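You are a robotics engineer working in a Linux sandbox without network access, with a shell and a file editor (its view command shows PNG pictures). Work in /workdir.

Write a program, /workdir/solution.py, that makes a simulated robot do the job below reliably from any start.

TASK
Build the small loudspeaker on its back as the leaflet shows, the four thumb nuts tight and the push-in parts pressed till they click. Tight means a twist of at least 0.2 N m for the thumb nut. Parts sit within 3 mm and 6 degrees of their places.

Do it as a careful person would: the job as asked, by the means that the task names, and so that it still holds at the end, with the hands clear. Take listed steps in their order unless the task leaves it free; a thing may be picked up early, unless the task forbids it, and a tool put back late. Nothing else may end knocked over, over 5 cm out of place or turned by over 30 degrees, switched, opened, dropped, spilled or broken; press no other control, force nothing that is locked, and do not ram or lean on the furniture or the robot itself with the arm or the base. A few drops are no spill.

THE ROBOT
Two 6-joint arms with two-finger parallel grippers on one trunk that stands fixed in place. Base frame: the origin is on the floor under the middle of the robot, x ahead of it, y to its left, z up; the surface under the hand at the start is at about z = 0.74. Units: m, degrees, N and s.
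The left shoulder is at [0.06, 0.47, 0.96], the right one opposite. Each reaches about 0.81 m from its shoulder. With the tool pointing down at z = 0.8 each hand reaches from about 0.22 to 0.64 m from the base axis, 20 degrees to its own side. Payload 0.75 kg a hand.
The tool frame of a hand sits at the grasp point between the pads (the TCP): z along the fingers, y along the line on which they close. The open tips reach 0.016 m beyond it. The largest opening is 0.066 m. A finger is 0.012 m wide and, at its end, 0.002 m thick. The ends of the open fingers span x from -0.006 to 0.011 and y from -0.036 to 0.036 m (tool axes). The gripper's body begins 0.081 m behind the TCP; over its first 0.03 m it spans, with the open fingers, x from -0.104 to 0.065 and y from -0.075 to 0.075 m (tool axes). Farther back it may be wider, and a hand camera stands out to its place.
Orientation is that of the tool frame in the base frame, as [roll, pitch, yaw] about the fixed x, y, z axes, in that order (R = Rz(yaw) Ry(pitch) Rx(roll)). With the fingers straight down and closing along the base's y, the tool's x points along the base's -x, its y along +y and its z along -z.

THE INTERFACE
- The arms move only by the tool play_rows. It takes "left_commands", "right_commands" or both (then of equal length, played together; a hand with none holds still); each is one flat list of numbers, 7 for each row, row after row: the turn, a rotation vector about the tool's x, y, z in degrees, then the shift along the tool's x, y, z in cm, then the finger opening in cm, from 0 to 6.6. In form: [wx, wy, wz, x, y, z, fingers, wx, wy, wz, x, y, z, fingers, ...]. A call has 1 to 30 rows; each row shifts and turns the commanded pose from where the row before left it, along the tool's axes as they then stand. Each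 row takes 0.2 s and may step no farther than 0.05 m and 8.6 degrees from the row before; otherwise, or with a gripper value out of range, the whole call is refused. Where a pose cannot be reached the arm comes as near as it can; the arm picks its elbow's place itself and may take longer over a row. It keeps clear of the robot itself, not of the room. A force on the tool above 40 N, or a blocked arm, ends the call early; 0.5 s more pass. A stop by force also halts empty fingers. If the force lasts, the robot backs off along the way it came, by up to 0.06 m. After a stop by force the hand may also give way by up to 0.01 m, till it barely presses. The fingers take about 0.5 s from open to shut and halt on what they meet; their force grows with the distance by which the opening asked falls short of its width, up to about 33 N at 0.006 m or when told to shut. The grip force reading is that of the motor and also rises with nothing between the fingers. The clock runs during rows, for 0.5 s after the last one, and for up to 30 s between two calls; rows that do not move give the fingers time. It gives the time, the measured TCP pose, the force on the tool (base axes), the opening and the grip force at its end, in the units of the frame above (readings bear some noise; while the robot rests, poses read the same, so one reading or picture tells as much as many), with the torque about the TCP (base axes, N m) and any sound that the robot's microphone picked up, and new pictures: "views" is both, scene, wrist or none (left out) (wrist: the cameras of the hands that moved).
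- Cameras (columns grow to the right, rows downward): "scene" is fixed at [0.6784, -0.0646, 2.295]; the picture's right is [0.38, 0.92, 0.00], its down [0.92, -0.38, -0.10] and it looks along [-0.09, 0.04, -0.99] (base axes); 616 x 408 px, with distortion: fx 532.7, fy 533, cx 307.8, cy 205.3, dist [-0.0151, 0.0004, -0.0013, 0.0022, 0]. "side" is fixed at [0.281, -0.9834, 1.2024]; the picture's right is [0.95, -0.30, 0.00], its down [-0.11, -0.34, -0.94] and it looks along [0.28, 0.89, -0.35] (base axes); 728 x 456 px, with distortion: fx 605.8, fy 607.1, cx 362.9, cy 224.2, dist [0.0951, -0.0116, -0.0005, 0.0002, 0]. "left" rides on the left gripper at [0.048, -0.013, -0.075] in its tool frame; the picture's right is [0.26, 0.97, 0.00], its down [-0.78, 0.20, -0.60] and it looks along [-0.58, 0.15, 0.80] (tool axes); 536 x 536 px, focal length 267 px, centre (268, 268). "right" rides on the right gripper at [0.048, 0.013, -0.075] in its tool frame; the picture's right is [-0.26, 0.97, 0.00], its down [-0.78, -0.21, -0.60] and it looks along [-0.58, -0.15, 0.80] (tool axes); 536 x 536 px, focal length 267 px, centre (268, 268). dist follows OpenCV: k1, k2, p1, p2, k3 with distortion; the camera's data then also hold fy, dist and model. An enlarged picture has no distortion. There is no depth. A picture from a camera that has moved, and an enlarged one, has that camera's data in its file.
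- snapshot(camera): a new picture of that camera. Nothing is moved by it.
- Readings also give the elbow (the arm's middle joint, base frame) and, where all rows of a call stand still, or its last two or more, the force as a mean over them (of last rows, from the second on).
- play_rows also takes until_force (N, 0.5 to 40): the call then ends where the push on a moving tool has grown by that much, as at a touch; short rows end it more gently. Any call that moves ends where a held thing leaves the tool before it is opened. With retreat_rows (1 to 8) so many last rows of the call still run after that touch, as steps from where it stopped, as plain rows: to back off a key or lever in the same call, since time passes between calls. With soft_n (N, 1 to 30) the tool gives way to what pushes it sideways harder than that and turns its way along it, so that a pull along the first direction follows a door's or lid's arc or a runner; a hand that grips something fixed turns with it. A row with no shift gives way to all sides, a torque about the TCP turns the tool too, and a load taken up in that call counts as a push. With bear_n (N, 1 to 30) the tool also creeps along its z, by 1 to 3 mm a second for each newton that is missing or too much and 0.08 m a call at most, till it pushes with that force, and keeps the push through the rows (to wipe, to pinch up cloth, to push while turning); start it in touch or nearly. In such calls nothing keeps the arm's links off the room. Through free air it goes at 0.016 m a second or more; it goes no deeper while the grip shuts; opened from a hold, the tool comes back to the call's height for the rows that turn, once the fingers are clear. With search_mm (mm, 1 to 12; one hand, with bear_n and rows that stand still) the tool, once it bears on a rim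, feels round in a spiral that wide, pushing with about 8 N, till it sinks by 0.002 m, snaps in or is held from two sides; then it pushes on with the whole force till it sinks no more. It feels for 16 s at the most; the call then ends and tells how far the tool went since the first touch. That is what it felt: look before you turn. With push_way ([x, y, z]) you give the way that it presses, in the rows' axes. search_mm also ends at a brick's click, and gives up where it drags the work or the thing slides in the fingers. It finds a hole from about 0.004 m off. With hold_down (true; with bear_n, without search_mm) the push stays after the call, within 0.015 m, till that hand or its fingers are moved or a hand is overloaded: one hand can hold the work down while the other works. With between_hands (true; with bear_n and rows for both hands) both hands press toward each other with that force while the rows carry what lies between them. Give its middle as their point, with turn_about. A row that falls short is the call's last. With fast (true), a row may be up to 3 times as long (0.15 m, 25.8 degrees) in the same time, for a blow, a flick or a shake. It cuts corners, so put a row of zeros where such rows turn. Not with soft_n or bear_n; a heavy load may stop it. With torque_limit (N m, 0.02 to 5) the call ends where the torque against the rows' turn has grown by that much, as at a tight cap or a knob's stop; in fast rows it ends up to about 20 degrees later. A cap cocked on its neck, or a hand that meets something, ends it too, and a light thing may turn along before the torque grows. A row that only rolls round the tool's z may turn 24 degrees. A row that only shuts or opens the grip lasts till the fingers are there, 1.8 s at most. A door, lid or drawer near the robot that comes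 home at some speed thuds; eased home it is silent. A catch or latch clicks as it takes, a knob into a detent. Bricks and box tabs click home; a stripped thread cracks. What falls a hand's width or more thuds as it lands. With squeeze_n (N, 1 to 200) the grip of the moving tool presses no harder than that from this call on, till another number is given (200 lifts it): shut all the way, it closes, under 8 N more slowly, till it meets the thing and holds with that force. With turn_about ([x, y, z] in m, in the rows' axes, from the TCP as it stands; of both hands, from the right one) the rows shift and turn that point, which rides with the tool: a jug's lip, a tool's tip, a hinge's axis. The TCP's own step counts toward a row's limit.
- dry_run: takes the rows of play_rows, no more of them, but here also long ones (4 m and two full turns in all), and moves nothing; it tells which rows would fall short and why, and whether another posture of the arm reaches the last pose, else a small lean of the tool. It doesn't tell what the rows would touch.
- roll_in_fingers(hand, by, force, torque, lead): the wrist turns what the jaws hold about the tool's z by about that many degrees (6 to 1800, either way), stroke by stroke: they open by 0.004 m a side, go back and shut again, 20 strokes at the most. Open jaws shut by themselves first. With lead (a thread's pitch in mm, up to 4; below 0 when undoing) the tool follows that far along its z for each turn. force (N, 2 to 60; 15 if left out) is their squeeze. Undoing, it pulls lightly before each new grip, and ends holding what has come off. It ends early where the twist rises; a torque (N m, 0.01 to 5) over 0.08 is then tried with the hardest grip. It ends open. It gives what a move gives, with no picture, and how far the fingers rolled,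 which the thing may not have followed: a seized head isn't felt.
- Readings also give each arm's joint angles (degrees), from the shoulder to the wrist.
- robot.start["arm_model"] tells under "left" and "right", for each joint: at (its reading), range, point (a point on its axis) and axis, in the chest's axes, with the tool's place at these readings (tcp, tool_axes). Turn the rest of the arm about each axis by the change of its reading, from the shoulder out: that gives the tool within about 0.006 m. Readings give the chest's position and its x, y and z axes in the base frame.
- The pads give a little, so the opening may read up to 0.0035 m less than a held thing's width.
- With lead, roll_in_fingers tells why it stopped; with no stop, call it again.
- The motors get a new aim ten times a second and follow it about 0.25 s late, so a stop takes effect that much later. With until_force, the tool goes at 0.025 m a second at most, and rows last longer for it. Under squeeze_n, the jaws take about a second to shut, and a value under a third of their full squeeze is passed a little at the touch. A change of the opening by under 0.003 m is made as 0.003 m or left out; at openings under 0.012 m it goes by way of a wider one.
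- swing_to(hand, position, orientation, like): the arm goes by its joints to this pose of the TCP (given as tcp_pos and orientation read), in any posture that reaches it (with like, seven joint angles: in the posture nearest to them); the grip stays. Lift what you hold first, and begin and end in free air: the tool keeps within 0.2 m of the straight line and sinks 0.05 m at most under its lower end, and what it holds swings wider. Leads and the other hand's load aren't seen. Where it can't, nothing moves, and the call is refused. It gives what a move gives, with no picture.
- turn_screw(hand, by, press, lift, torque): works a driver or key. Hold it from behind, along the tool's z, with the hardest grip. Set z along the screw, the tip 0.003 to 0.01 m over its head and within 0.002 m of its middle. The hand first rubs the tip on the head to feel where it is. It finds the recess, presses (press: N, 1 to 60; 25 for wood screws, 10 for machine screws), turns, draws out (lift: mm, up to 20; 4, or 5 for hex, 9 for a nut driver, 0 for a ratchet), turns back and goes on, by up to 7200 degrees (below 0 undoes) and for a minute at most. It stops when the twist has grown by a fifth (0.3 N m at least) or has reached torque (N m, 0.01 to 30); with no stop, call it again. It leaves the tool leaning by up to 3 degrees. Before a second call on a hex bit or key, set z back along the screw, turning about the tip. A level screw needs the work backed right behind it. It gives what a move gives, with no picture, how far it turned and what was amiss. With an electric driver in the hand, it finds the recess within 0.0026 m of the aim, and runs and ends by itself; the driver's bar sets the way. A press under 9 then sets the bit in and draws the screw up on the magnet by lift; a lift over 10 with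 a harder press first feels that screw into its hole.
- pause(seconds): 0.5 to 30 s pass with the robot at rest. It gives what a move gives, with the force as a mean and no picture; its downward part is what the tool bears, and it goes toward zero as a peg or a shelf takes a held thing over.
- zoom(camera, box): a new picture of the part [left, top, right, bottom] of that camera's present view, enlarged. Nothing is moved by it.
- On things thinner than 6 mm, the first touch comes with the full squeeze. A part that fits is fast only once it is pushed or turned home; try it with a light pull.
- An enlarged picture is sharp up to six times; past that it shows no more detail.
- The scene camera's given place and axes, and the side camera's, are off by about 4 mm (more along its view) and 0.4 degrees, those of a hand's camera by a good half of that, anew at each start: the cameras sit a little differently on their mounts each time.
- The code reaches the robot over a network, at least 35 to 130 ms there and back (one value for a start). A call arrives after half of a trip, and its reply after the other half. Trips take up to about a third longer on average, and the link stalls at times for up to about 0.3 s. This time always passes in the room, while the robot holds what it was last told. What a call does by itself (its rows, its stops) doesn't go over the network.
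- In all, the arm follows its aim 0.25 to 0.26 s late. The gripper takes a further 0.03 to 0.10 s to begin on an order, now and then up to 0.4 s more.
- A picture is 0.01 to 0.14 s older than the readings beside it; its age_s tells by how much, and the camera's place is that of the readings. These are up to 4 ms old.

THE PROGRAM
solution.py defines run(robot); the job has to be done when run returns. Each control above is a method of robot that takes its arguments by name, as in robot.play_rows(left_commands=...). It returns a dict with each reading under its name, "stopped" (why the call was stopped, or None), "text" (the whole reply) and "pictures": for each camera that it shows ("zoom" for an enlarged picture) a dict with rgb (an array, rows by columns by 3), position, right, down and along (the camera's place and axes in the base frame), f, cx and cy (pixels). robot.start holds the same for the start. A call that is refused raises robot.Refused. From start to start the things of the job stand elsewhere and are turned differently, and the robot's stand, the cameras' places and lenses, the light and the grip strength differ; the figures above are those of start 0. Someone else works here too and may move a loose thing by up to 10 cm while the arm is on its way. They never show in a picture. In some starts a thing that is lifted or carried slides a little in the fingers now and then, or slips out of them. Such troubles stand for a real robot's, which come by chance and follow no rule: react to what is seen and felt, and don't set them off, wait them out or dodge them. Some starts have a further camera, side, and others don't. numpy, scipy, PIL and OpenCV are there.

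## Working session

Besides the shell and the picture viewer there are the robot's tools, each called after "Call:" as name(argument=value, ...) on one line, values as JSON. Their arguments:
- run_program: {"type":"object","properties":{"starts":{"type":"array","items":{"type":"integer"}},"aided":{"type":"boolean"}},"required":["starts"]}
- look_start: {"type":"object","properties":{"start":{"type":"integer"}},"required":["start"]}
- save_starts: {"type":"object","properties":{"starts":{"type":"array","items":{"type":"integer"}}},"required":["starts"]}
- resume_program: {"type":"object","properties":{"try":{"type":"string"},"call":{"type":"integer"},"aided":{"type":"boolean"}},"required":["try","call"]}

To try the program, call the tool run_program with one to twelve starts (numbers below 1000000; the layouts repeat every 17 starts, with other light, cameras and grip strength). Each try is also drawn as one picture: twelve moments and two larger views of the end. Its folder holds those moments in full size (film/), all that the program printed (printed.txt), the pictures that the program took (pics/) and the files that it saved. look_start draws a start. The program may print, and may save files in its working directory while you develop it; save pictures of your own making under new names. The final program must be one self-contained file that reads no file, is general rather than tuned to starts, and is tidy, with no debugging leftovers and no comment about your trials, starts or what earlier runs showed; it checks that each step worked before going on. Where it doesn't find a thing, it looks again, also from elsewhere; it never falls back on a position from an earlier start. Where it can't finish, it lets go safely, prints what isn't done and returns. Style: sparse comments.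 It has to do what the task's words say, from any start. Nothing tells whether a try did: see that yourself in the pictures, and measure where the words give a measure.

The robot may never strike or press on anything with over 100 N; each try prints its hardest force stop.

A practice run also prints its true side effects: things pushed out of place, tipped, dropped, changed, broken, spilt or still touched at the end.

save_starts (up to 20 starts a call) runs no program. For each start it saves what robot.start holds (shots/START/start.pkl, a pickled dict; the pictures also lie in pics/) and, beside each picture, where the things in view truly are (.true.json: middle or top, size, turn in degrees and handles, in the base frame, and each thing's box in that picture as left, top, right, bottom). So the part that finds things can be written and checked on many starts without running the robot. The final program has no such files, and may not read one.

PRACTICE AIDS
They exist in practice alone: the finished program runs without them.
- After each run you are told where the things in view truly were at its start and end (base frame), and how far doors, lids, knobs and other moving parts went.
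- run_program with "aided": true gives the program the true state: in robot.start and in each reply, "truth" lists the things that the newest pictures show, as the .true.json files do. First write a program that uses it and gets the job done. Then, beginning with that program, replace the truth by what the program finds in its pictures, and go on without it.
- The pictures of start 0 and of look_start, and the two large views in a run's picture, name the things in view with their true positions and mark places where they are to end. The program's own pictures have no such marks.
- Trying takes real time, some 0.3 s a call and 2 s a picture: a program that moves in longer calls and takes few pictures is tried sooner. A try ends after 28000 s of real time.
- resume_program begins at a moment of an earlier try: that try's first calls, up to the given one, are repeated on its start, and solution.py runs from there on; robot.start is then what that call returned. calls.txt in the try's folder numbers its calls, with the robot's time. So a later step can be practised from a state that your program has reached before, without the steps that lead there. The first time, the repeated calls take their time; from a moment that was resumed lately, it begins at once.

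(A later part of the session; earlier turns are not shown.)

```bash
cd /workdir && wc src/*.py && cat src/a_geom.py src/b_shape.py src/c_parts.py
```

```text
  110   313  2412 src/a_geom.py
  106   866  6110 src/b_shape.py
  144  1120  7474 src/c_parts.py
  161  1294  9741 src/d_view.py
   33   264  1679 src/e_kin.py
  221  1279 10791 src/f_arm.py
  267  1737 14133 src/g_plan.py
  164  1209  9624 src/h_survey.py
  456  2271 21212 src/j_job.py
   71   478  3906 src/z_debug.py
 1733 10831 87082 total
"""Builds the small loudspeaker: board, damping blocks, baffle, thumb nuts, drivers, vents, knob."""
import itertools

import cv2
import numpy as np
from scipy.linalg import block_diag
from scipy.spatial import ConvexHull
from scipy.spatial.transform import Rotation

MM = 0.001
DEG = np.pi / 180
TABLE = 0.74
EX, EY, EZ = np.eye(3)
DOWN = np.diag([-1.0, 1.0, -1.0])
HANDS = ("left", "right")


class Trouble(Exception):
    """A step did not work out."""


class Stopped(Trouble):
    """A move ended early."""


# ---------------------------------------------------------------- geometry

def norm(v):
    return float(np.linalg.norm(v))


def unit(v):
    return v / (np.linalg.norm(v, axis=-1, keepdims=True) + 1e-12)


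def wrap(a, period=2 * np.pi):
    return (a + period / 2) % period - period / 2


def turn(v):
    return cv2.Rodrigues(np.asarray(v, float))[0]


def turn_of(R):
    return Rotation.from_matrix(R).as_rotvec()


def pose(p=(0, 0, 0), R=np.eye(3)):
    T = np.eye(4)
    T[:3, :3], T[:3, 3] = R, p
    return T


def flat_pose(x, y, z, yaw=0.0):
    return pose((x, y, z), turn(EZ * yaw))


def inv(T):
    return pose(-T[:3, :3].T @ T[:3, 3], T[:3, :3].T)


def apply(T, X):
    return np.asarray(X) @ T[:3, :3].T + T[:3, 3]


def nudged(T, x):
    """T shifted by x[:3] and turned about its own origin by x[3:], both along the outer axes."""
    return pose(T[:3, 3] + x[:3], turn(x[3:]) @ T[:3, :3])


def shifted(T, d):
    return pose(T[:3, 3] + d, T[:3, :3])


def offset(T, base):
    return np.r_[T[:3, 3] - base[:3, 3], turn_of(T[:3, :3] @ base[:3, :3].T)]


def bearing(v):
    return float(np.arctan2(v[1], v[0]))


def level(angle):
    return np.array([np.cos(angle), np.sin(angle), 0.0])


def angle_between(a, b):
    return float(np.arccos(np.clip(unit(a) @ unit(b), -1, 1)))


def turn_onto(a, b):
    return turn(unit(np.cross(a, b)) * angle_between(a, b))


def skew(v):
    return np.array([[0, -v[2], v[1]], [v[2], 0, -v[0]], [-v[1], v[0], 0]])


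def carry(lever):
    """Turns a nudge about one point into the same nudge about a point that lies lever away."""
    return np.block([[np.eye(3), -skew(lever)], [np.zeros((3, 3)), np.eye(3)]])


def both(R):
    return np.kron(np.eye(2), R)


def spread(*sigmas):
    """Covariance of a pose from three sigmas in mm and three in degrees."""
    return np.diag(np.square(np.array(sigmas) * [MM, MM, MM, DEG, DEG, DEG]))

# ---------------------------------------------------------------- shapes

class Shape:
    """Boxes (with holes along z), wedges and bodies turned about z, given in mm."""

    def __init__(self):
        self.boxes, self.holes, self.cones, self.wedges, self.lines, self.rings = [], [], [], [], [], []

    def box(self, centre, size, z, colour, holes=()):
        lo = np.r_[np.subtract(centre, np.divide(size, 2)), z[0]] * MM
        hi = np.r_[np.add(centre, np.divide(size, 2)), z[1]] * MM
        self.boxes.append(np.r_[lo, hi, colour])
        for a, b in itertools.combinations(itertools.product((0, 1), repeat=3), 2):
            if np.abs(np.subtract(a, b)).sum() == 1:
                self.lines.append(np.r_[np.where(a, hi, lo), np.where(b, hi, lo)])
        for x, y, r in holes:
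            self.holes.append((len(self.boxes) - 1, x * MM, y * MM, r * MM))
            self.rings += [np.array([x, y, h, r]) * MM for h in z]
        return self

    def lathe(self, centre, *profile):
        """profile: (radius, height, colour of the stretch that follows), from the foot up and inward."""
        for (r0, z0, colour), (r1, z1, _) in zip(profile, profile[1:]):
            z1 = z1 + 0.02 * (z0 == z1)
            self.cones.append(np.r_[np.array([*centre, r0, z0, r1, z1]) * MM, colour])
        self.rings += [np.array([*centre, z, r]) * MM for r, z, _ in profile if r > 0]
        return self

    def wedge(self, *sections):
        """A black convex body through rectangles (z, x range, y range); the first stretch has edges."""
        corners = np.array([[(x, y, z) for x in xs for y in ys] for z, xs, ys in sections]) * MM
        self.wedges.append(np.unique(ConvexHull(corners.reshape(-1, 3)).equations.round(7), axis=0))
        tip, back = corners[:2]
        self.lines += [np.r_[a, b] for a, b in zip([*tip, *tip], [*back, *tip[[1, 3, 0, 2]]])]
        return self

    def distance(self, X):
        """Distance from points to the shape, with its holes filled and its cones widened to cylinders."""
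        gaps = [np.abs(X - (b[:3] + b[3:6]) / 2) - (b[3:6] - b[:3]) / 2 for b in self.boxes]
        gaps += [np.c_[np.hypot(*(X[:, :2] - c[:2]).T) - max(c[2], c[4]),
                       np.abs(X[:, 2] - (c[3] + c[5]) / 2) - abs(c[5] - c[3]) / 2] for c in self.cones]
        return min((np.linalg.norm(np.maximum(g, 0), axis=1) + np.minimum(g.max(1), 0)).min() for g in gaps)

    def cast(self, eye, rays):
        """Depth, colour and normal of the first surface along each ray."""
        n = np.arange(len(rays))
        depth, colour, normal = np.full(len(n), np.inf), np.zeros((len(n), 3)), np.zeros((len(n), 3))
        rays = np.where(np.abs(rays) < 1e-9, 1e-9, rays)
        if self.boxes:
            B = np.array(self.boxes)
            a, b = (B[:, :3] - eye) / rays[:, None], (B[:, 3:6] - eye) / rays[:, None]
            near = np.minimum(a, b)
            enter, leave, face = near.max(2), np.maximum(a, b).min(2), near.argmax(2)
            for k, x, y, r in self.holes:
                o, d = eye[:2] - (x, y), rays[:, :2]
                qa, qb = (d * d).sum(1), d @ o
                root = np.sqrt(np.maximum(qb * qb - qa * (o @ o - r * r), 0))
                inside = ((-qb - root) / qa < enter[:, k]) & (enter[:, k] < (-qb + root) / qa)
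                enter[inside, k], face[inside, k] = ((-qb + root) / qa)[inside], 0
            enter[(enter > leave) | (enter < 0)] = np.inf
            k = enter.argmin(1)
            depth, colour, normal = enter[n, k], B[k, 6:], -np.eye(3)[face[n, k]] * np.sign(rays)
        if self.cones:
            C = np.array(self.cones)
            slope = (C[:, 4] - C[:, 2]) / (C[:, 5] - C[:, 3])
            o, r, dr = eye[:2] - C[:, :2], C[:, 2] + slope * (eye[2] - C[:, 3]), rays[:, 2:] * slope
            qa, qb = (rays[:, :2] ** 2).sum(1)[:, None] - dr * dr, rays[:, :2] @ o.T - r * dr
            disc = qb * qb - qa * ((o * o).sum(1) - r * r)
            t = (np.array([-1, 1])[:, None, None] * np.sqrt(np.abs(disc)) - qb) / qa
            along = (eye[2] + t * rays[:, 2:] - C[:, 3]) / (C[:, 5] - C[:, 3])
            t = np.where((disc > 0) & (along >= 0) & (along <= 1) & (t > 0), t, np.inf).min(0)
            k = t.argmin(1)
            hit = t[n, k] < depth
            k, t = k[hit], t[n, k][hit]
            out = unit(np.c_[unit(o[k] + t[:, None] * rays[hit, :2]), -slope[k]])
            depth[hit], colour[hit] = t, C[k, 6:]
            normal[hit] = -out * np.sign((out * rays[hit]).sum(1))[:, None]
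        for planes in self.wedges:
            speed = rays @ planes[:, :3].T + 1e-12
            t = -(planes[:, :3] @ eye + planes[:, 3]) / speed
            enter, leave = np.where(speed < 0, t, -np.inf).max(1), np.where(speed < 0, np.inf, t).min(1)
            hit = (enter < leave) & (enter > 0) & (enter < depth)
            depth[hit], colour[hit], normal[hit] = enter[hit], BLACK, 0
        return depth, colour, normal

    def outline(self, eye, pitch):
        """Points and tangents on all edges and silhouettes; pitch(points) gives their spacing."""
        lines = list(self.lines)
        for x, y, r0, z0, r1, z1, *_ in self.cones:
            to = eye[:2] - (x, y)
            cos = (r0 + (r1 - r0) / (z1 - z0) * (eye[2] - z0)) / (norm(to) + 1e-9)
            for side in (-1, 1) if abs(cos) < 1 else ():
                d = level(bearing(to) + side * np.arccos(cos))
                lines.append(np.r_[(x, y, z0) + r0 * d, (x, y, z1) + r1 * d])
        points, tangents = [], []
        for line in lines:
            a, b = line[:3], line[3:]
            n = int(norm(b - a) / pitch((a + b) / 2))
            points.append(a + (np.arange(n)[:, None] + 0.5) / max(n, 1) * (b - a))
            tangents.append(np.tile(unit(b - a), (n, 1)))
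        for ring in self.rings:
            a = np.linspace(0, 2 * np.pi, max(8, int(2 * np.pi * ring[3] / pitch(ring[:3]))), endpoint=False)
            points.append(ring[:3] + ring[3] * np.c_[np.cos(a), np.sin(a), 0 * a])
            tangents.append(np.c_[-np.sin(a), np.cos(a), 0 * a])
        return np.vstack(points), np.vstack(tangents)

WOOD, PLY, WALNUT, SLATE = (185, 140, 85), (175, 132, 80), (85, 58, 48), (72, 70, 75)
STEEL, BRASS, COPPER, RED = (215, 210, 200), (205, 145, 25), (150, 70, 25), (185, 52, 38)
GREEN, YELLOW, WHITE, FOAM = (55, 110, 62), (220, 170, 45), (225, 208, 185), (165, 150, 132)
BLACK, DARK, CONE, ALLOY = (55, 51, 49), (22, 20, 17), (138, 143, 124), (190, 182, 170)
CORNERS = list(itertools.product((-1, 1), repeat=2))
STUDS = [(114 * i, 64 * j) for i, j in CORNERS]
RIM, FACE = 72, 84


def cabinet_shape():
    s = Shape().box((0, 0), (237, 137), (0, 10.3), PLY)
    for k in (-1, 1):
        s.box((0, 74.2 * k), (260, 11.6), (0, RIM), WALNUT).box((124.2 * k, 0), (11.6, 136.8), (0, RIM), WALNUT)
        s.box((28.5 * k - 50, 0), (3.5, 98.5), (10.3, 15.8), PLY)
    for k in (-1, 0, 1):
        s.box((-50, 47.5 * k), (53.5, 3.5), (10.3, 15.8), PLY)
    for i, j in CORNERS:
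        s.box((111.4 * i, 61.4 * j), (14, 14), (10.3, 71.6), PLY)
        s.lathe((114 * i, 64 * j), (2.4, 71.6, STEEL), (2.4, 90, STEEL), (0, 91, None))
        s.lathe((72 + 28 * i, 19.3 * j), (4.5, 10.3, WHITE), (4.5, 17, WHITE), (0, 17, None))
        if j < 0:
            s.lathe((72 + 28 * i, -19.3), (2.2, 17, WHITE), (2.2, 24.4, WHITE), (0, 24.4, None))
    return s


SHAPES = {
    "cabinet": cabinet_shape(),
    "baffle": Shape()
    .box((0, 0), (260, 160), (0, 12), SLATE,
         [(x, y, 3.6) for x, y in STUDS] + [(-50, 0, 45.1), (58, 0, 18.7), (30, 50, 13.5), (30, -50, 13.5)])
    .lathe((108, 0), (4.8, 12, STEEL), (4.8, 14.2, STEEL), (2.4, 14.2, STEEL), (2.4, 24, STEEL), (0, 24, None)),
    "board": Shape()
    .box((0, 0), (72, 55), (0, 2.5), GREEN, [(28, -19, 3), (-28, -19, 3)])
    .box((27, 9), (7.9, 24), (2.5, 9.4), WHITE)
    .lathe((-27, 12), (5.4, 2.5, YELLOW), (5.4, 14.3, YELLOW), (0, 14.3, None))
    .lathe((0, 0), (16, 2.5, BLACK), (16, 4.7, BLACK), (14.7, 4.7, COPPER), (14.7, 23, BLACK), (16, 23, BLACK),
           (16, 25, BLACK), (0, 25, None)),
    "block": Shape().box((0, 0), (49.4, 40.4), (0, 23.7), FOAM),
    "nut": Shape().lathe((0, 0), (9, 0, BLACK), (9, 4.5, BLACK), (13.05, 4.5, BRASS), (12.8, 14, BRASS),
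                         (3.25, 14, BLACK), (3.25, 0, None)),
    "woofer": Shape().lathe((0, 0), (30, 0, BLACK), (30, 14, BLACK), (44, 44.5, BLACK), (54, 44.5, BLACK),
                            (54, 48.5, BLACK), (41, 48.5, DARK), (34.1, 46.3, CONE), (10.8, 40, COPPER),
                            (10.8, 61, COPPER), (7, 68, COPPER), (0, 71, None)),
    "tweeter": Shape().lathe((0, 0), (18.2, 0, (150, 120, 80)), (18.2, 21.5, BLACK), (25, 21.5, (200, 160, 110)),
                             (25, 31, ALLOY), (22.5, 32, ALLOY), (10.75, 27.8, BLACK), (0, 29.5, None)),
    "vent": Shape().lathe((0, 0), (10, 0, RED), (11.9, 0, RED), (13.1, 1.8, RED), (13.1, 42.3, RED), (17, 42.3, RED),
                          (17, 51.4, RED), (13.9, 51.4, (90, 20, 12)), (10, 0, None)),
    "knob": Shape().lathe((0, 0), (8.6, 0, (95, 78, 60)), (7.9, 10.9, WHITE), (7.6, 19, WHITE), (0, 19, None)),
}



def fingers_shape(gap, whole=True):
    s = Shape()
    for k in (-1, 1):
        tip, middle, knee, root = ((z, xs, k * (gap / 2 / MM + np.array(ys))) for z, xs, ys in FINGER)
        s.wedge(tip, middle)
        if whole:
            s.wedge(middle, knee).wedge(knee, root)
    return s


FINGER = [(15.2, (-1, 8.6), (0, 2.3)), (-20, (-13.6, 15.8), (3.4, 17.3)), (-44, (-22, 24), (5.3, 29)),
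          (-81, (-25, 29), (7, 33))]
CLOUDS = {kind: np.vstack([shape.outline(EZ, lambda _: 0.015)[0], np.reshape(shape.lines, (-1, 3))])
          for kind, shape in SHAPES.items()}
BODY = np.array([p for xs, ys, zs in [((-25, 0, 30), range(-75, 76, 15), (-81,)),
                                      ((45, 65), (-25, -8, 8, 25), (-66, -85, -105)),
                                      ((-45, -65, -88, -110), (-24, 0, 24), (-100, -125))]
                 for p in itertools.product(xs, ys, zs)]) * MM
FINGER_CLOUD = fingers_shape(0).outline(EZ, lambda _: 0.009)[0]


def hand_cloud(gap):
    return np.vstack([BODY, FINGER_CLOUD + np.sign(FINGER_CLOUD[:, 1:2] + 1e-9) * EY * gap / 2])


class Grip:
    """Where the pads meet a part (mm) and the heading along which they close (None: any; AXIAL: along z).

    A grip with a penalty serves only to move the part nearer, not to fit it.
    """

    def __init__(self, point, heading, width, squeeze=200, penalty=0.0, spare=20, lean=50, skew=0):
        self.point, self.heading, self.width = np.array(point) * MM, heading, width * MM
        self.opening, self.squeeze, self.penalty = min(width + spare, 66) * MM, squeeze, penalty
        self.lean, self.skews = lean * DEG, {0, -skew * DEG, skew * DEG}


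AXIAL = "axial"
PAD, TIP = np.array([2.5, 0, 8.5]) * MM, np.array([3, 0, 15.2]) * MM
GRIPS = {
    "cabinet": [*(Grip((x, 74.2 * k, 56), 90, 11.6, spare=26, lean=30) for x in (-70, 0, 70) for k in (-1, 1)),
                *(Grip((124.2 * k, 0, 56), 0, 11.6, spare=26, lean=30) for k in (-1, 1))],
    "board": [*(Grip((0, 0, 16), heading, 29.4, 25) for heading in (90, 70, 110)), Grip((0, 0, 24), None, 32, 25, 0.7)],
    "block": [Grip((0, 0, 17), 0, 49.4, 8), Grip((0, 0, 15), 90, 40.4, 8, 0.1, spare=26, skew=18)],
    "baffle": [Grip((17.2, 0, 7), 0, 44.2, spare=16, lean=36),
               *(Grip((3.3, 33.3 * k, 7), 32 * k, 35.8, 200, 1, spare=12, lean=21) for k in (-1, 1)),
               *(Grip((-50, 62.5 * k, 7), 90, 35, 200, 2) for k in (-1, 1)),
               *(Grip((30, 71.7 * k, 7), 90, 16.5, 200, 2.2, spare=12, lean=29) for k in (-1, 1)),
               Grip((103.4, 0, 7), 0, 53.3, 200, 2.4, lean=36), Grip((-112.5, 0, 7), 0, 35, 200, 2.6)],
    "nut": [Grip((0, 0, 10), None, 26, 25)],
    "woofer": [Grip((0, 0, 53), None, 21.6)],
    "tweeter": [Grip((0, 0, 30), None, 50)],
    "vent": [Grip((0, 0, 51), None, 34)],
    "knob": [Grip((0, 0, 14), None, 16.2)],
}
GRIPS_LYING = {
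    "vent": [Grip((0, 0, 47), None, 34), Grip((0, 0, 27), None, 26.2, 25, 1.5, skew=22),
             Grip((0, 0, 25.7), AXIAL, 51.4, 25, 2)],
    "knob": [Grip((0, 0, 10), None, 16.2, skew=22), Grip((0, 0, 9.5), AXIAL, 19, 25, 1, skew=18)],
}
# In the leaflet's order: where each part's foot goes, in the cabinet's frame (mm).
SEATS = [("board", (72, 0, 17)), ("block", (-50, -23.75, 10.3)), ("block", (-50, 23.75, 10.3)),
         ("baffle", (0, 0, RIM)), *(("nut", (*STUDS[k], FACE)) for k in (0, 3, 1, 2)),
         ("tweeter", (58, 0, FACE - 21.5)), ("woofer", (-50, 0, FACE - 44.5)),
         ("vent", (30, -50, FACE - 42.3)), ("vent", (30, 50, FACE - 42.3)), ("knob", (108, 0, FACE + 2.2))]
# Height of each part's foot when it first meets the work (mm).
FIRST_TOUCH = {"board": 24.4, "block": 15.8, "baffle": 91, "nut": 91, "tweeter": FACE, "woofer": FACE - 36,
               "vent": FACE, "knob": RIM + 24}
WEIGHT = {"baffle": 3.7, "woofer": 7.0}
PUSH_IN = ("tweeter", "woofer", "vent", "knob")
# Height of the face that the fingertips may press on, and their opening for it (mm).
PRESS = {"tweeter": (31.5, 42), "woofer": (70, 0), "vent": (51.4, 28.5), "knob": (19, 0)}
STROKE = 157


class Part:
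    def __init__(self, kind, T):
        self.kind, self.pose, self.shape, self.cloud = kind, T, SHAPES[kind], CLOUDS[kind]
        self.seat, self.visited = None, []

    @property
    def place(self):
        return self.pose[:3, 3]

    @property
    def upright(self):
        return self.pose[2, 2] > 0.9

    @property
    def round(self):
        return not self.shape.boxes
```

```bash
cd /workdir && cat src/d_view.py src/e_kin.py
```

```text
# ---------------------------------------------------------------- seeing

class View:
    """A picture with the pose of its camera (x right, y down, z along)."""

    def __init__(self, picture, camera=None):
        self.rgb = picture["rgb"].astype(np.float32)
        self.f, self.centre = float(picture["f"]), np.array([picture["cx"], picture["cy"]]) - 0.5
        self.size = np.array(self.rgb.shape[1::-1])
        self.camera = camera_pose(picture) if camera is None else camera
        self.arm, self.fingers = None, []
        self.key = picture.get('position'), picture.get('age_s'), picture['cx']  #D

    def project(self, X):
        q = (np.asarray(X) - self.camera[:3, 3]) @ self.camera[:3, :3]
        return q[..., :2] / np.maximum(q[..., 2:], 1e-3) * self.f + self.centre, q[..., 2]

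    def rays(self, uv):
        return np.c_[(uv - self.centre) / self.f, np.ones(len(uv))] @ self.camera[:3, :3].T

    def on_plane(self, uv, z):
        rays = self.rays(np.reshape(uv, (-1, 2)))
        return self.camera[:3, 3] + rays * (z - self.camera[2, 3]) / np.minimum(rays[:, 2:], -1e-3)

    def inside(self, uv, margin=3):
        return ((uv > margin) & (uv < self.size - 1 - margin)).all(-1)

    def render(self, uv, bodies):
        """Depth, expected colour and index of the body (-1: none) seen at these pixels."""
        rays = self.rays(uv)
        depth, colour, owner = np.full(len(uv), np.inf), np.tile(np.float64(WOOD), (len(uv), 1)), np.full(len(uv), -1)
        for k, (shape, T) in enumerate(bodies):
            d, c, n = shape.cast(apply(inv(T), self.camera[:3, 3]), rays @ T[:3, :3])
            hit = d < depth
            depth[hit], owner[hit] = d[hit], k
            colour[hit] = c[hit] * (0.6 + 0.4 * np.clip(n[hit] @ T[2, :3], 0, 1))[:, None]
        return depth, colour, owner

    def edges(self, shape, T, others=(), pitch=4.0):
        """The visible edges of a shape: points in its frame, normals in the picture, expected colour steps."""
        eye = apply(inv(T), self.camera[:3, 3])
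        P, tangent = shape.outline(eye, lambda p: pitch * norm(p - eye) / self.f)
        uv, z = self.project(apply(T, P))
        along = self.project(apply(T, P + 1e-4 * tangent))[0] - uv
        keep = self.inside(uv) & (z > 0.02) & (np.linalg.norm(along, axis=1) * z / self.f > 2e-5)
        P, uv, z, normal = P[keep], uv[keep], z[keep], unit(along[keep])[:, ::-1] * (1, -1)
        probes = np.vstack([uv + k * normal for k in (-0.15, 0.15, -1.2, 1.2)])
        depth, colour, owner = (a.reshape(4, len(P), *a.shape[1:])
                                for a in self.render(probes, [(shape, T), *others, *self.fingers]))
        slack = np.maximum(1.5 * MM, 2.5 * z / self.f)
        close, far = colour[1] - colour[0], colour[3] - colour[2]
        strength = np.linalg.norm(far, axis=1) / np.linalg.norm(colour[2] + colour[3], axis=1) * 2
        keep = ((depth[:2].min(0) > z - slack) & (owner[:2] == 0).any(0) & (strength > 0.15)
                & ((owner[2:] <= 0) | (depth[2:] > z - slack)).all(0) & ((close * far).sum(1) > 0.3 * (far * far).sum(1)))
        # Foam in shadow and bright metal may be darker or lighter than anything but black.
        known = (colour[2:].max(2).min(0) < 60) | all(shape is not SHAPES[kind] for kind in ("block", "nut", "tweeter"))
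        return P[keep], normal[keep], (unit(far) * known[:, None])[keep]

    def response(self, uv, normal, step, reach, blur):
        """How well the picture matches the expected colour steps, along each normal."""
        s = np.arange(-reach - 1.0, reach + 1.1, 0.5)
        image = cv2.GaussianBlur(self.rgb, (0, 0), blur)
        profile = 0
        for side in (-1.2, 0, 1.2):
            at = (uv + side * normal[:, ::-1] * (1, -1))[:, None] + s[:, None] * normal[:, None]
            profile = profile + cv2.remap(image, at.astype(np.float32), None, cv2.INTER_LINEAR,
                                          borderMode=cv2.BORDER_REPLICATE) / 3
        change = profile[:, 4:] - profile[:, :-4]
        size = np.linalg.norm(change, axis=2)
        agree = np.where(step.any(1)[:, None], np.einsum("nsc,nc->ns", change, step) / (size + 1e-6), 0.7)
        mean = unit(profile[:, 4:] + profile[:, :-4])
        hue = np.linalg.norm(change - mean * (change * mean).sum(2, keepdims=True), axis=2)
        return s[2:-2], size * np.clip(agree + 0.1, 0, 1) + hue, np.linalg.norm(profile[:, 2:-2], axis=2)

    def candidates(self, uv, normal, step, reach, blur):
        """For each edge point the few best places along its normal, and how distinct they are (0 to 1)."""
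        s, score, bright = self.response(uv, normal, step, reach, blur)
        a, b, c = score[:, :-2], score[:, 1:-1], score[:, 2:]
        peak = np.where((b >= a) & (b > c), b / (bright[:, 1:-1] * 0.06 + 6) * max(1, blur), 0)
        rows, best = np.arange(len(uv))[:, None], np.argsort(-peak, axis=1)[:, :4]
        fine = 0.25 * (a - c) / np.minimum(a - 2 * b + c, -1e-6)
        peak = peak[rows, best]
        return (s[1:-1] + np.clip(fine, -0.25, 0.25))[rows, best], np.clip(peak - 0.45, 0, None) / (peak + 0.3)

    def jacobian(self, X, origin, normal):
        """Change of the edges' places along their normals with a nudge of the body."""
        q = (X - self.camera[:3, 3]) @ self.camera[:3, :3]
        g = (np.c_[normal, -(normal * q[:, :2]).sum(1) / q[:, 2]] * self.f / q[:, 2:]) @ self.camera[:3, :3].T
        return np.c_[g, np.cross(X - origin, g)]

    def coarse(self, shape, T, others, reach):
        """Slides a shape across the picture, by up to reach pixels, to where its edges match best."""
        P, normal, step = self.edges(shape, T, others)
        if len(P) < 8:
            return T, 0.0
        pick = np.linspace(0, len(P) - 1, min(len(P), 150)).astype(int)
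        (uv, z), normal, step = self.project(apply(T, P[pick])), normal[pick], step[pick]
        grid = float(np.clip(np.ptp(uv, axis=0).max() / 45, 1, 4))
        image = cv2.GaussianBlur(self.rgb, (0, 0), 0.8 * grid)
        scale = (np.linalg.norm(image, axis=2, keepdims=True) * 0.06 + 6) / grid * 4
        gx, gy = (cv2.Sobel(image, -1, dx, 1 - dx) / scale for dx in (1, 0))
        s = np.arange(-(reach // grid), reach // grid + 1) * grid
        shifts = np.stack(np.meshgrid(s, s), -1).reshape(-1, 2)
        shifts = shifts[np.linalg.norm(shifts, axis=1) <= reach]
        at = (uv[None] + shifts[:, None]).astype(np.float32)
        known = step.any(1)
        step = np.where(known[:, None], step, (0.8, 0.5, 0.2))
        ax, ay = ((cv2.remap(g, at, None, cv2.INTER_LINEAR) * step).sum(2) for g in (gx, gy))
        across = ax * normal[:, 0] + ay * normal[:, 1]
        across = np.where(known, across, np.abs(across))
        score = (np.clip(across, 0, None) ** 3 / (np.hypot(ax, ay) ** 3 + 0.8 * np.hypot(ax, ay) ** 2 + 0.05)).mean(1)
        k = np.argmax(score * (1 - 0.15 * (shifts ** 2).sum(1) / reach ** 2))
        return shifted(T, self.camera[:3, :2] @ shifts[k] * np.median(z) / self.f), float(score[k])

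    def fit(self, shape, prior, cov, others=(), start=None, reach=8):
        """Fits a shape's edges to the picture, given a prior pose and its covariance."""
        T = prior if start is None else start
        firm = np.linalg.inv(cov)
        for reach in [r for r in (16, 8, 4) if r <= reach] + [2.5, 2]:
            P, normal, step = self.edges(shape, T, others)
            if len(P) < 8:
                return Fit(prior, np.zeros((6, 6)), 0.0, 0)
            seen = self.project(apply(T, P))[0]
            places, distinct = self.candidates(seen, normal, step, int(reach + 1), max(0.7, reach / 8))
            for width in np.geomspace(reach * 0.7, max(reach * 0.25, 0.7), 5):
                X = apply(T, P)
                miss = places - ((self.project(X)[0] - seen) * normal).sum(1)[:, None]
                vote = distinct / (1 + (miss / width) ** 2) ** 2
                rows, k = np.arange(len(P)), vote.argmax(1)
                miss, J = miss[rows, k], self.jacobian(X, T[:3, 3], normal)
                weight = vote[rows, k] / (width ** 2 + len(P) / 150)
                info = (J.T * weight) @ J
                T = nudged(T, np.linalg.solve(info + firm, J.T @ (weight * miss) - firm @ offset(T, prior)))
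        good = np.clip(2.5 * distinct, 0, 1) * (np.abs(places - (places[rows, k] - miss)[:, None]) < 1.2)
        return Fit(T, info, float(good.max(1).mean()), len(P))

    def find(self, shape, prior, cov, others=(), least=0.6):
        """Like fit, but searches as widely as the covariance asks."""
        reach = 3 * np.sqrt(np.linalg.eigvalsh(cov[:3, :3])[-1]) * self.f / norm(prior[:3, 3] - self.camera[:3, 3])
        fit = self.fit(shape, prior, cov, others) if reach < 12 else Fit(prior, None, 0.0, 0)
        if fit.quality < max(least, 0.8):
            twist = min(np.sqrt(cov[5, 5]), 10 * DEG)
            steps = int(twist / DEG / 1.5 + 0.5) if shape.boxes or prior[2, 2] < 0.9 else 0
            starts = [self.coarse(shape, nudged(prior, np.r_[0, 0, 0, 0, 0, a]), others, np.clip(reach, 15, 90))
                      for a in np.linspace(-2 * twist, 2 * twist, 2 * min(steps, 3) + 1) * (steps > 0)]
            for start, _ in sorted(starts, key=lambda s: -s[1])[:2]:
                fit = max(fit, self.fit(shape, prior, cov, others, start), key=lambda f: f.quality)
        log_fit(self, shape, prior, fit, others)  #D
        return fit


class Fit:
    def __init__(self, T, info, quality, count):
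        self.pose, self.info, self.quality, self.count = T, info, quality, count


def camera_pose(picture):
    axes = np.array([picture["right"], picture["down"], picture["along"]], float).T
    return pose(picture["position"], Rotation.from_matrix(axes).as_matrix())


# ---------------------------------------------------------------- arm kinematics

SHOULDER = {"left": np.array([0.06, 0.47, 0.96]), "right": np.array([0.06, -0.47, 0.96])}
UPPER, FORE, WRIST = np.array([0.06, 0.0, 0.3]), 0.3, 0.1997
AXES = (EZ, EY, EY, EX, EY, EX)
HAND_AXES = np.array([[0.0, 0, 1], [0, 1, 0], [-1, 0, 0]])
LIMITS = np.radians([[-150, -60, -60, -100, 15, -166], [150, 68, 70, 100, 120, 166]])


def forward(side, q):
    """Tool pose and its Jacobian for joint angles q (the elbow reads 0 at a right angle)."""
    p, R, points, axes = SHOULDER[side], np.eye(3), [], []
    for angle, axis, link in zip(q, AXES, (0 * EX, UPPER, FORE * EX, 0 * EX, WRIST * EX, 0 * EX)):
        points.append(p)
        axes.append(R @ axis)
        R = R @ turn(axis * angle)
        p = p + R @ link
    return pose(p, R @ HAND_AXES), np.c_[np.cross(axes, p - np.array(points)), axes].T


def inverse(side, T):
    """Joint angles for a tool pose, with the arm stretched toward it if it is too far."""
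    w = T[:3, 3] - WRIST * T[:3, 2] - SHOULDER[side]
    upper, far = norm(UPPER), norm(w)
    lift = np.arccos(np.clip((upper ** 2 + far ** 2 - FORE ** 2) / (2 * upper * far), -1, 1))
    bend = np.arccos(np.clip((far ** 2 - upper ** 2 - FORE ** 2) / (2 * upper * FORE), -1, 1))
    slope = np.arctan2(w[2], norm(w[:2])) + lift
    heading, shoulder = bearing(w), np.arctan2(UPPER[2], UPPER[0]) - slope
    M = (turn(EZ * heading) @ turn(EY * (bend - slope))).T @ T[:3, :3] @ HAND_AXES.T
    return np.array([heading, shoulder, bend - slope - shoulder, np.arctan2(M[1, 0], -M[2, 0]),
                     np.arccos(np.clip(M[0, 0], -1, 1)), np.arctan2(M[0, 1], M[0, 2])])
```

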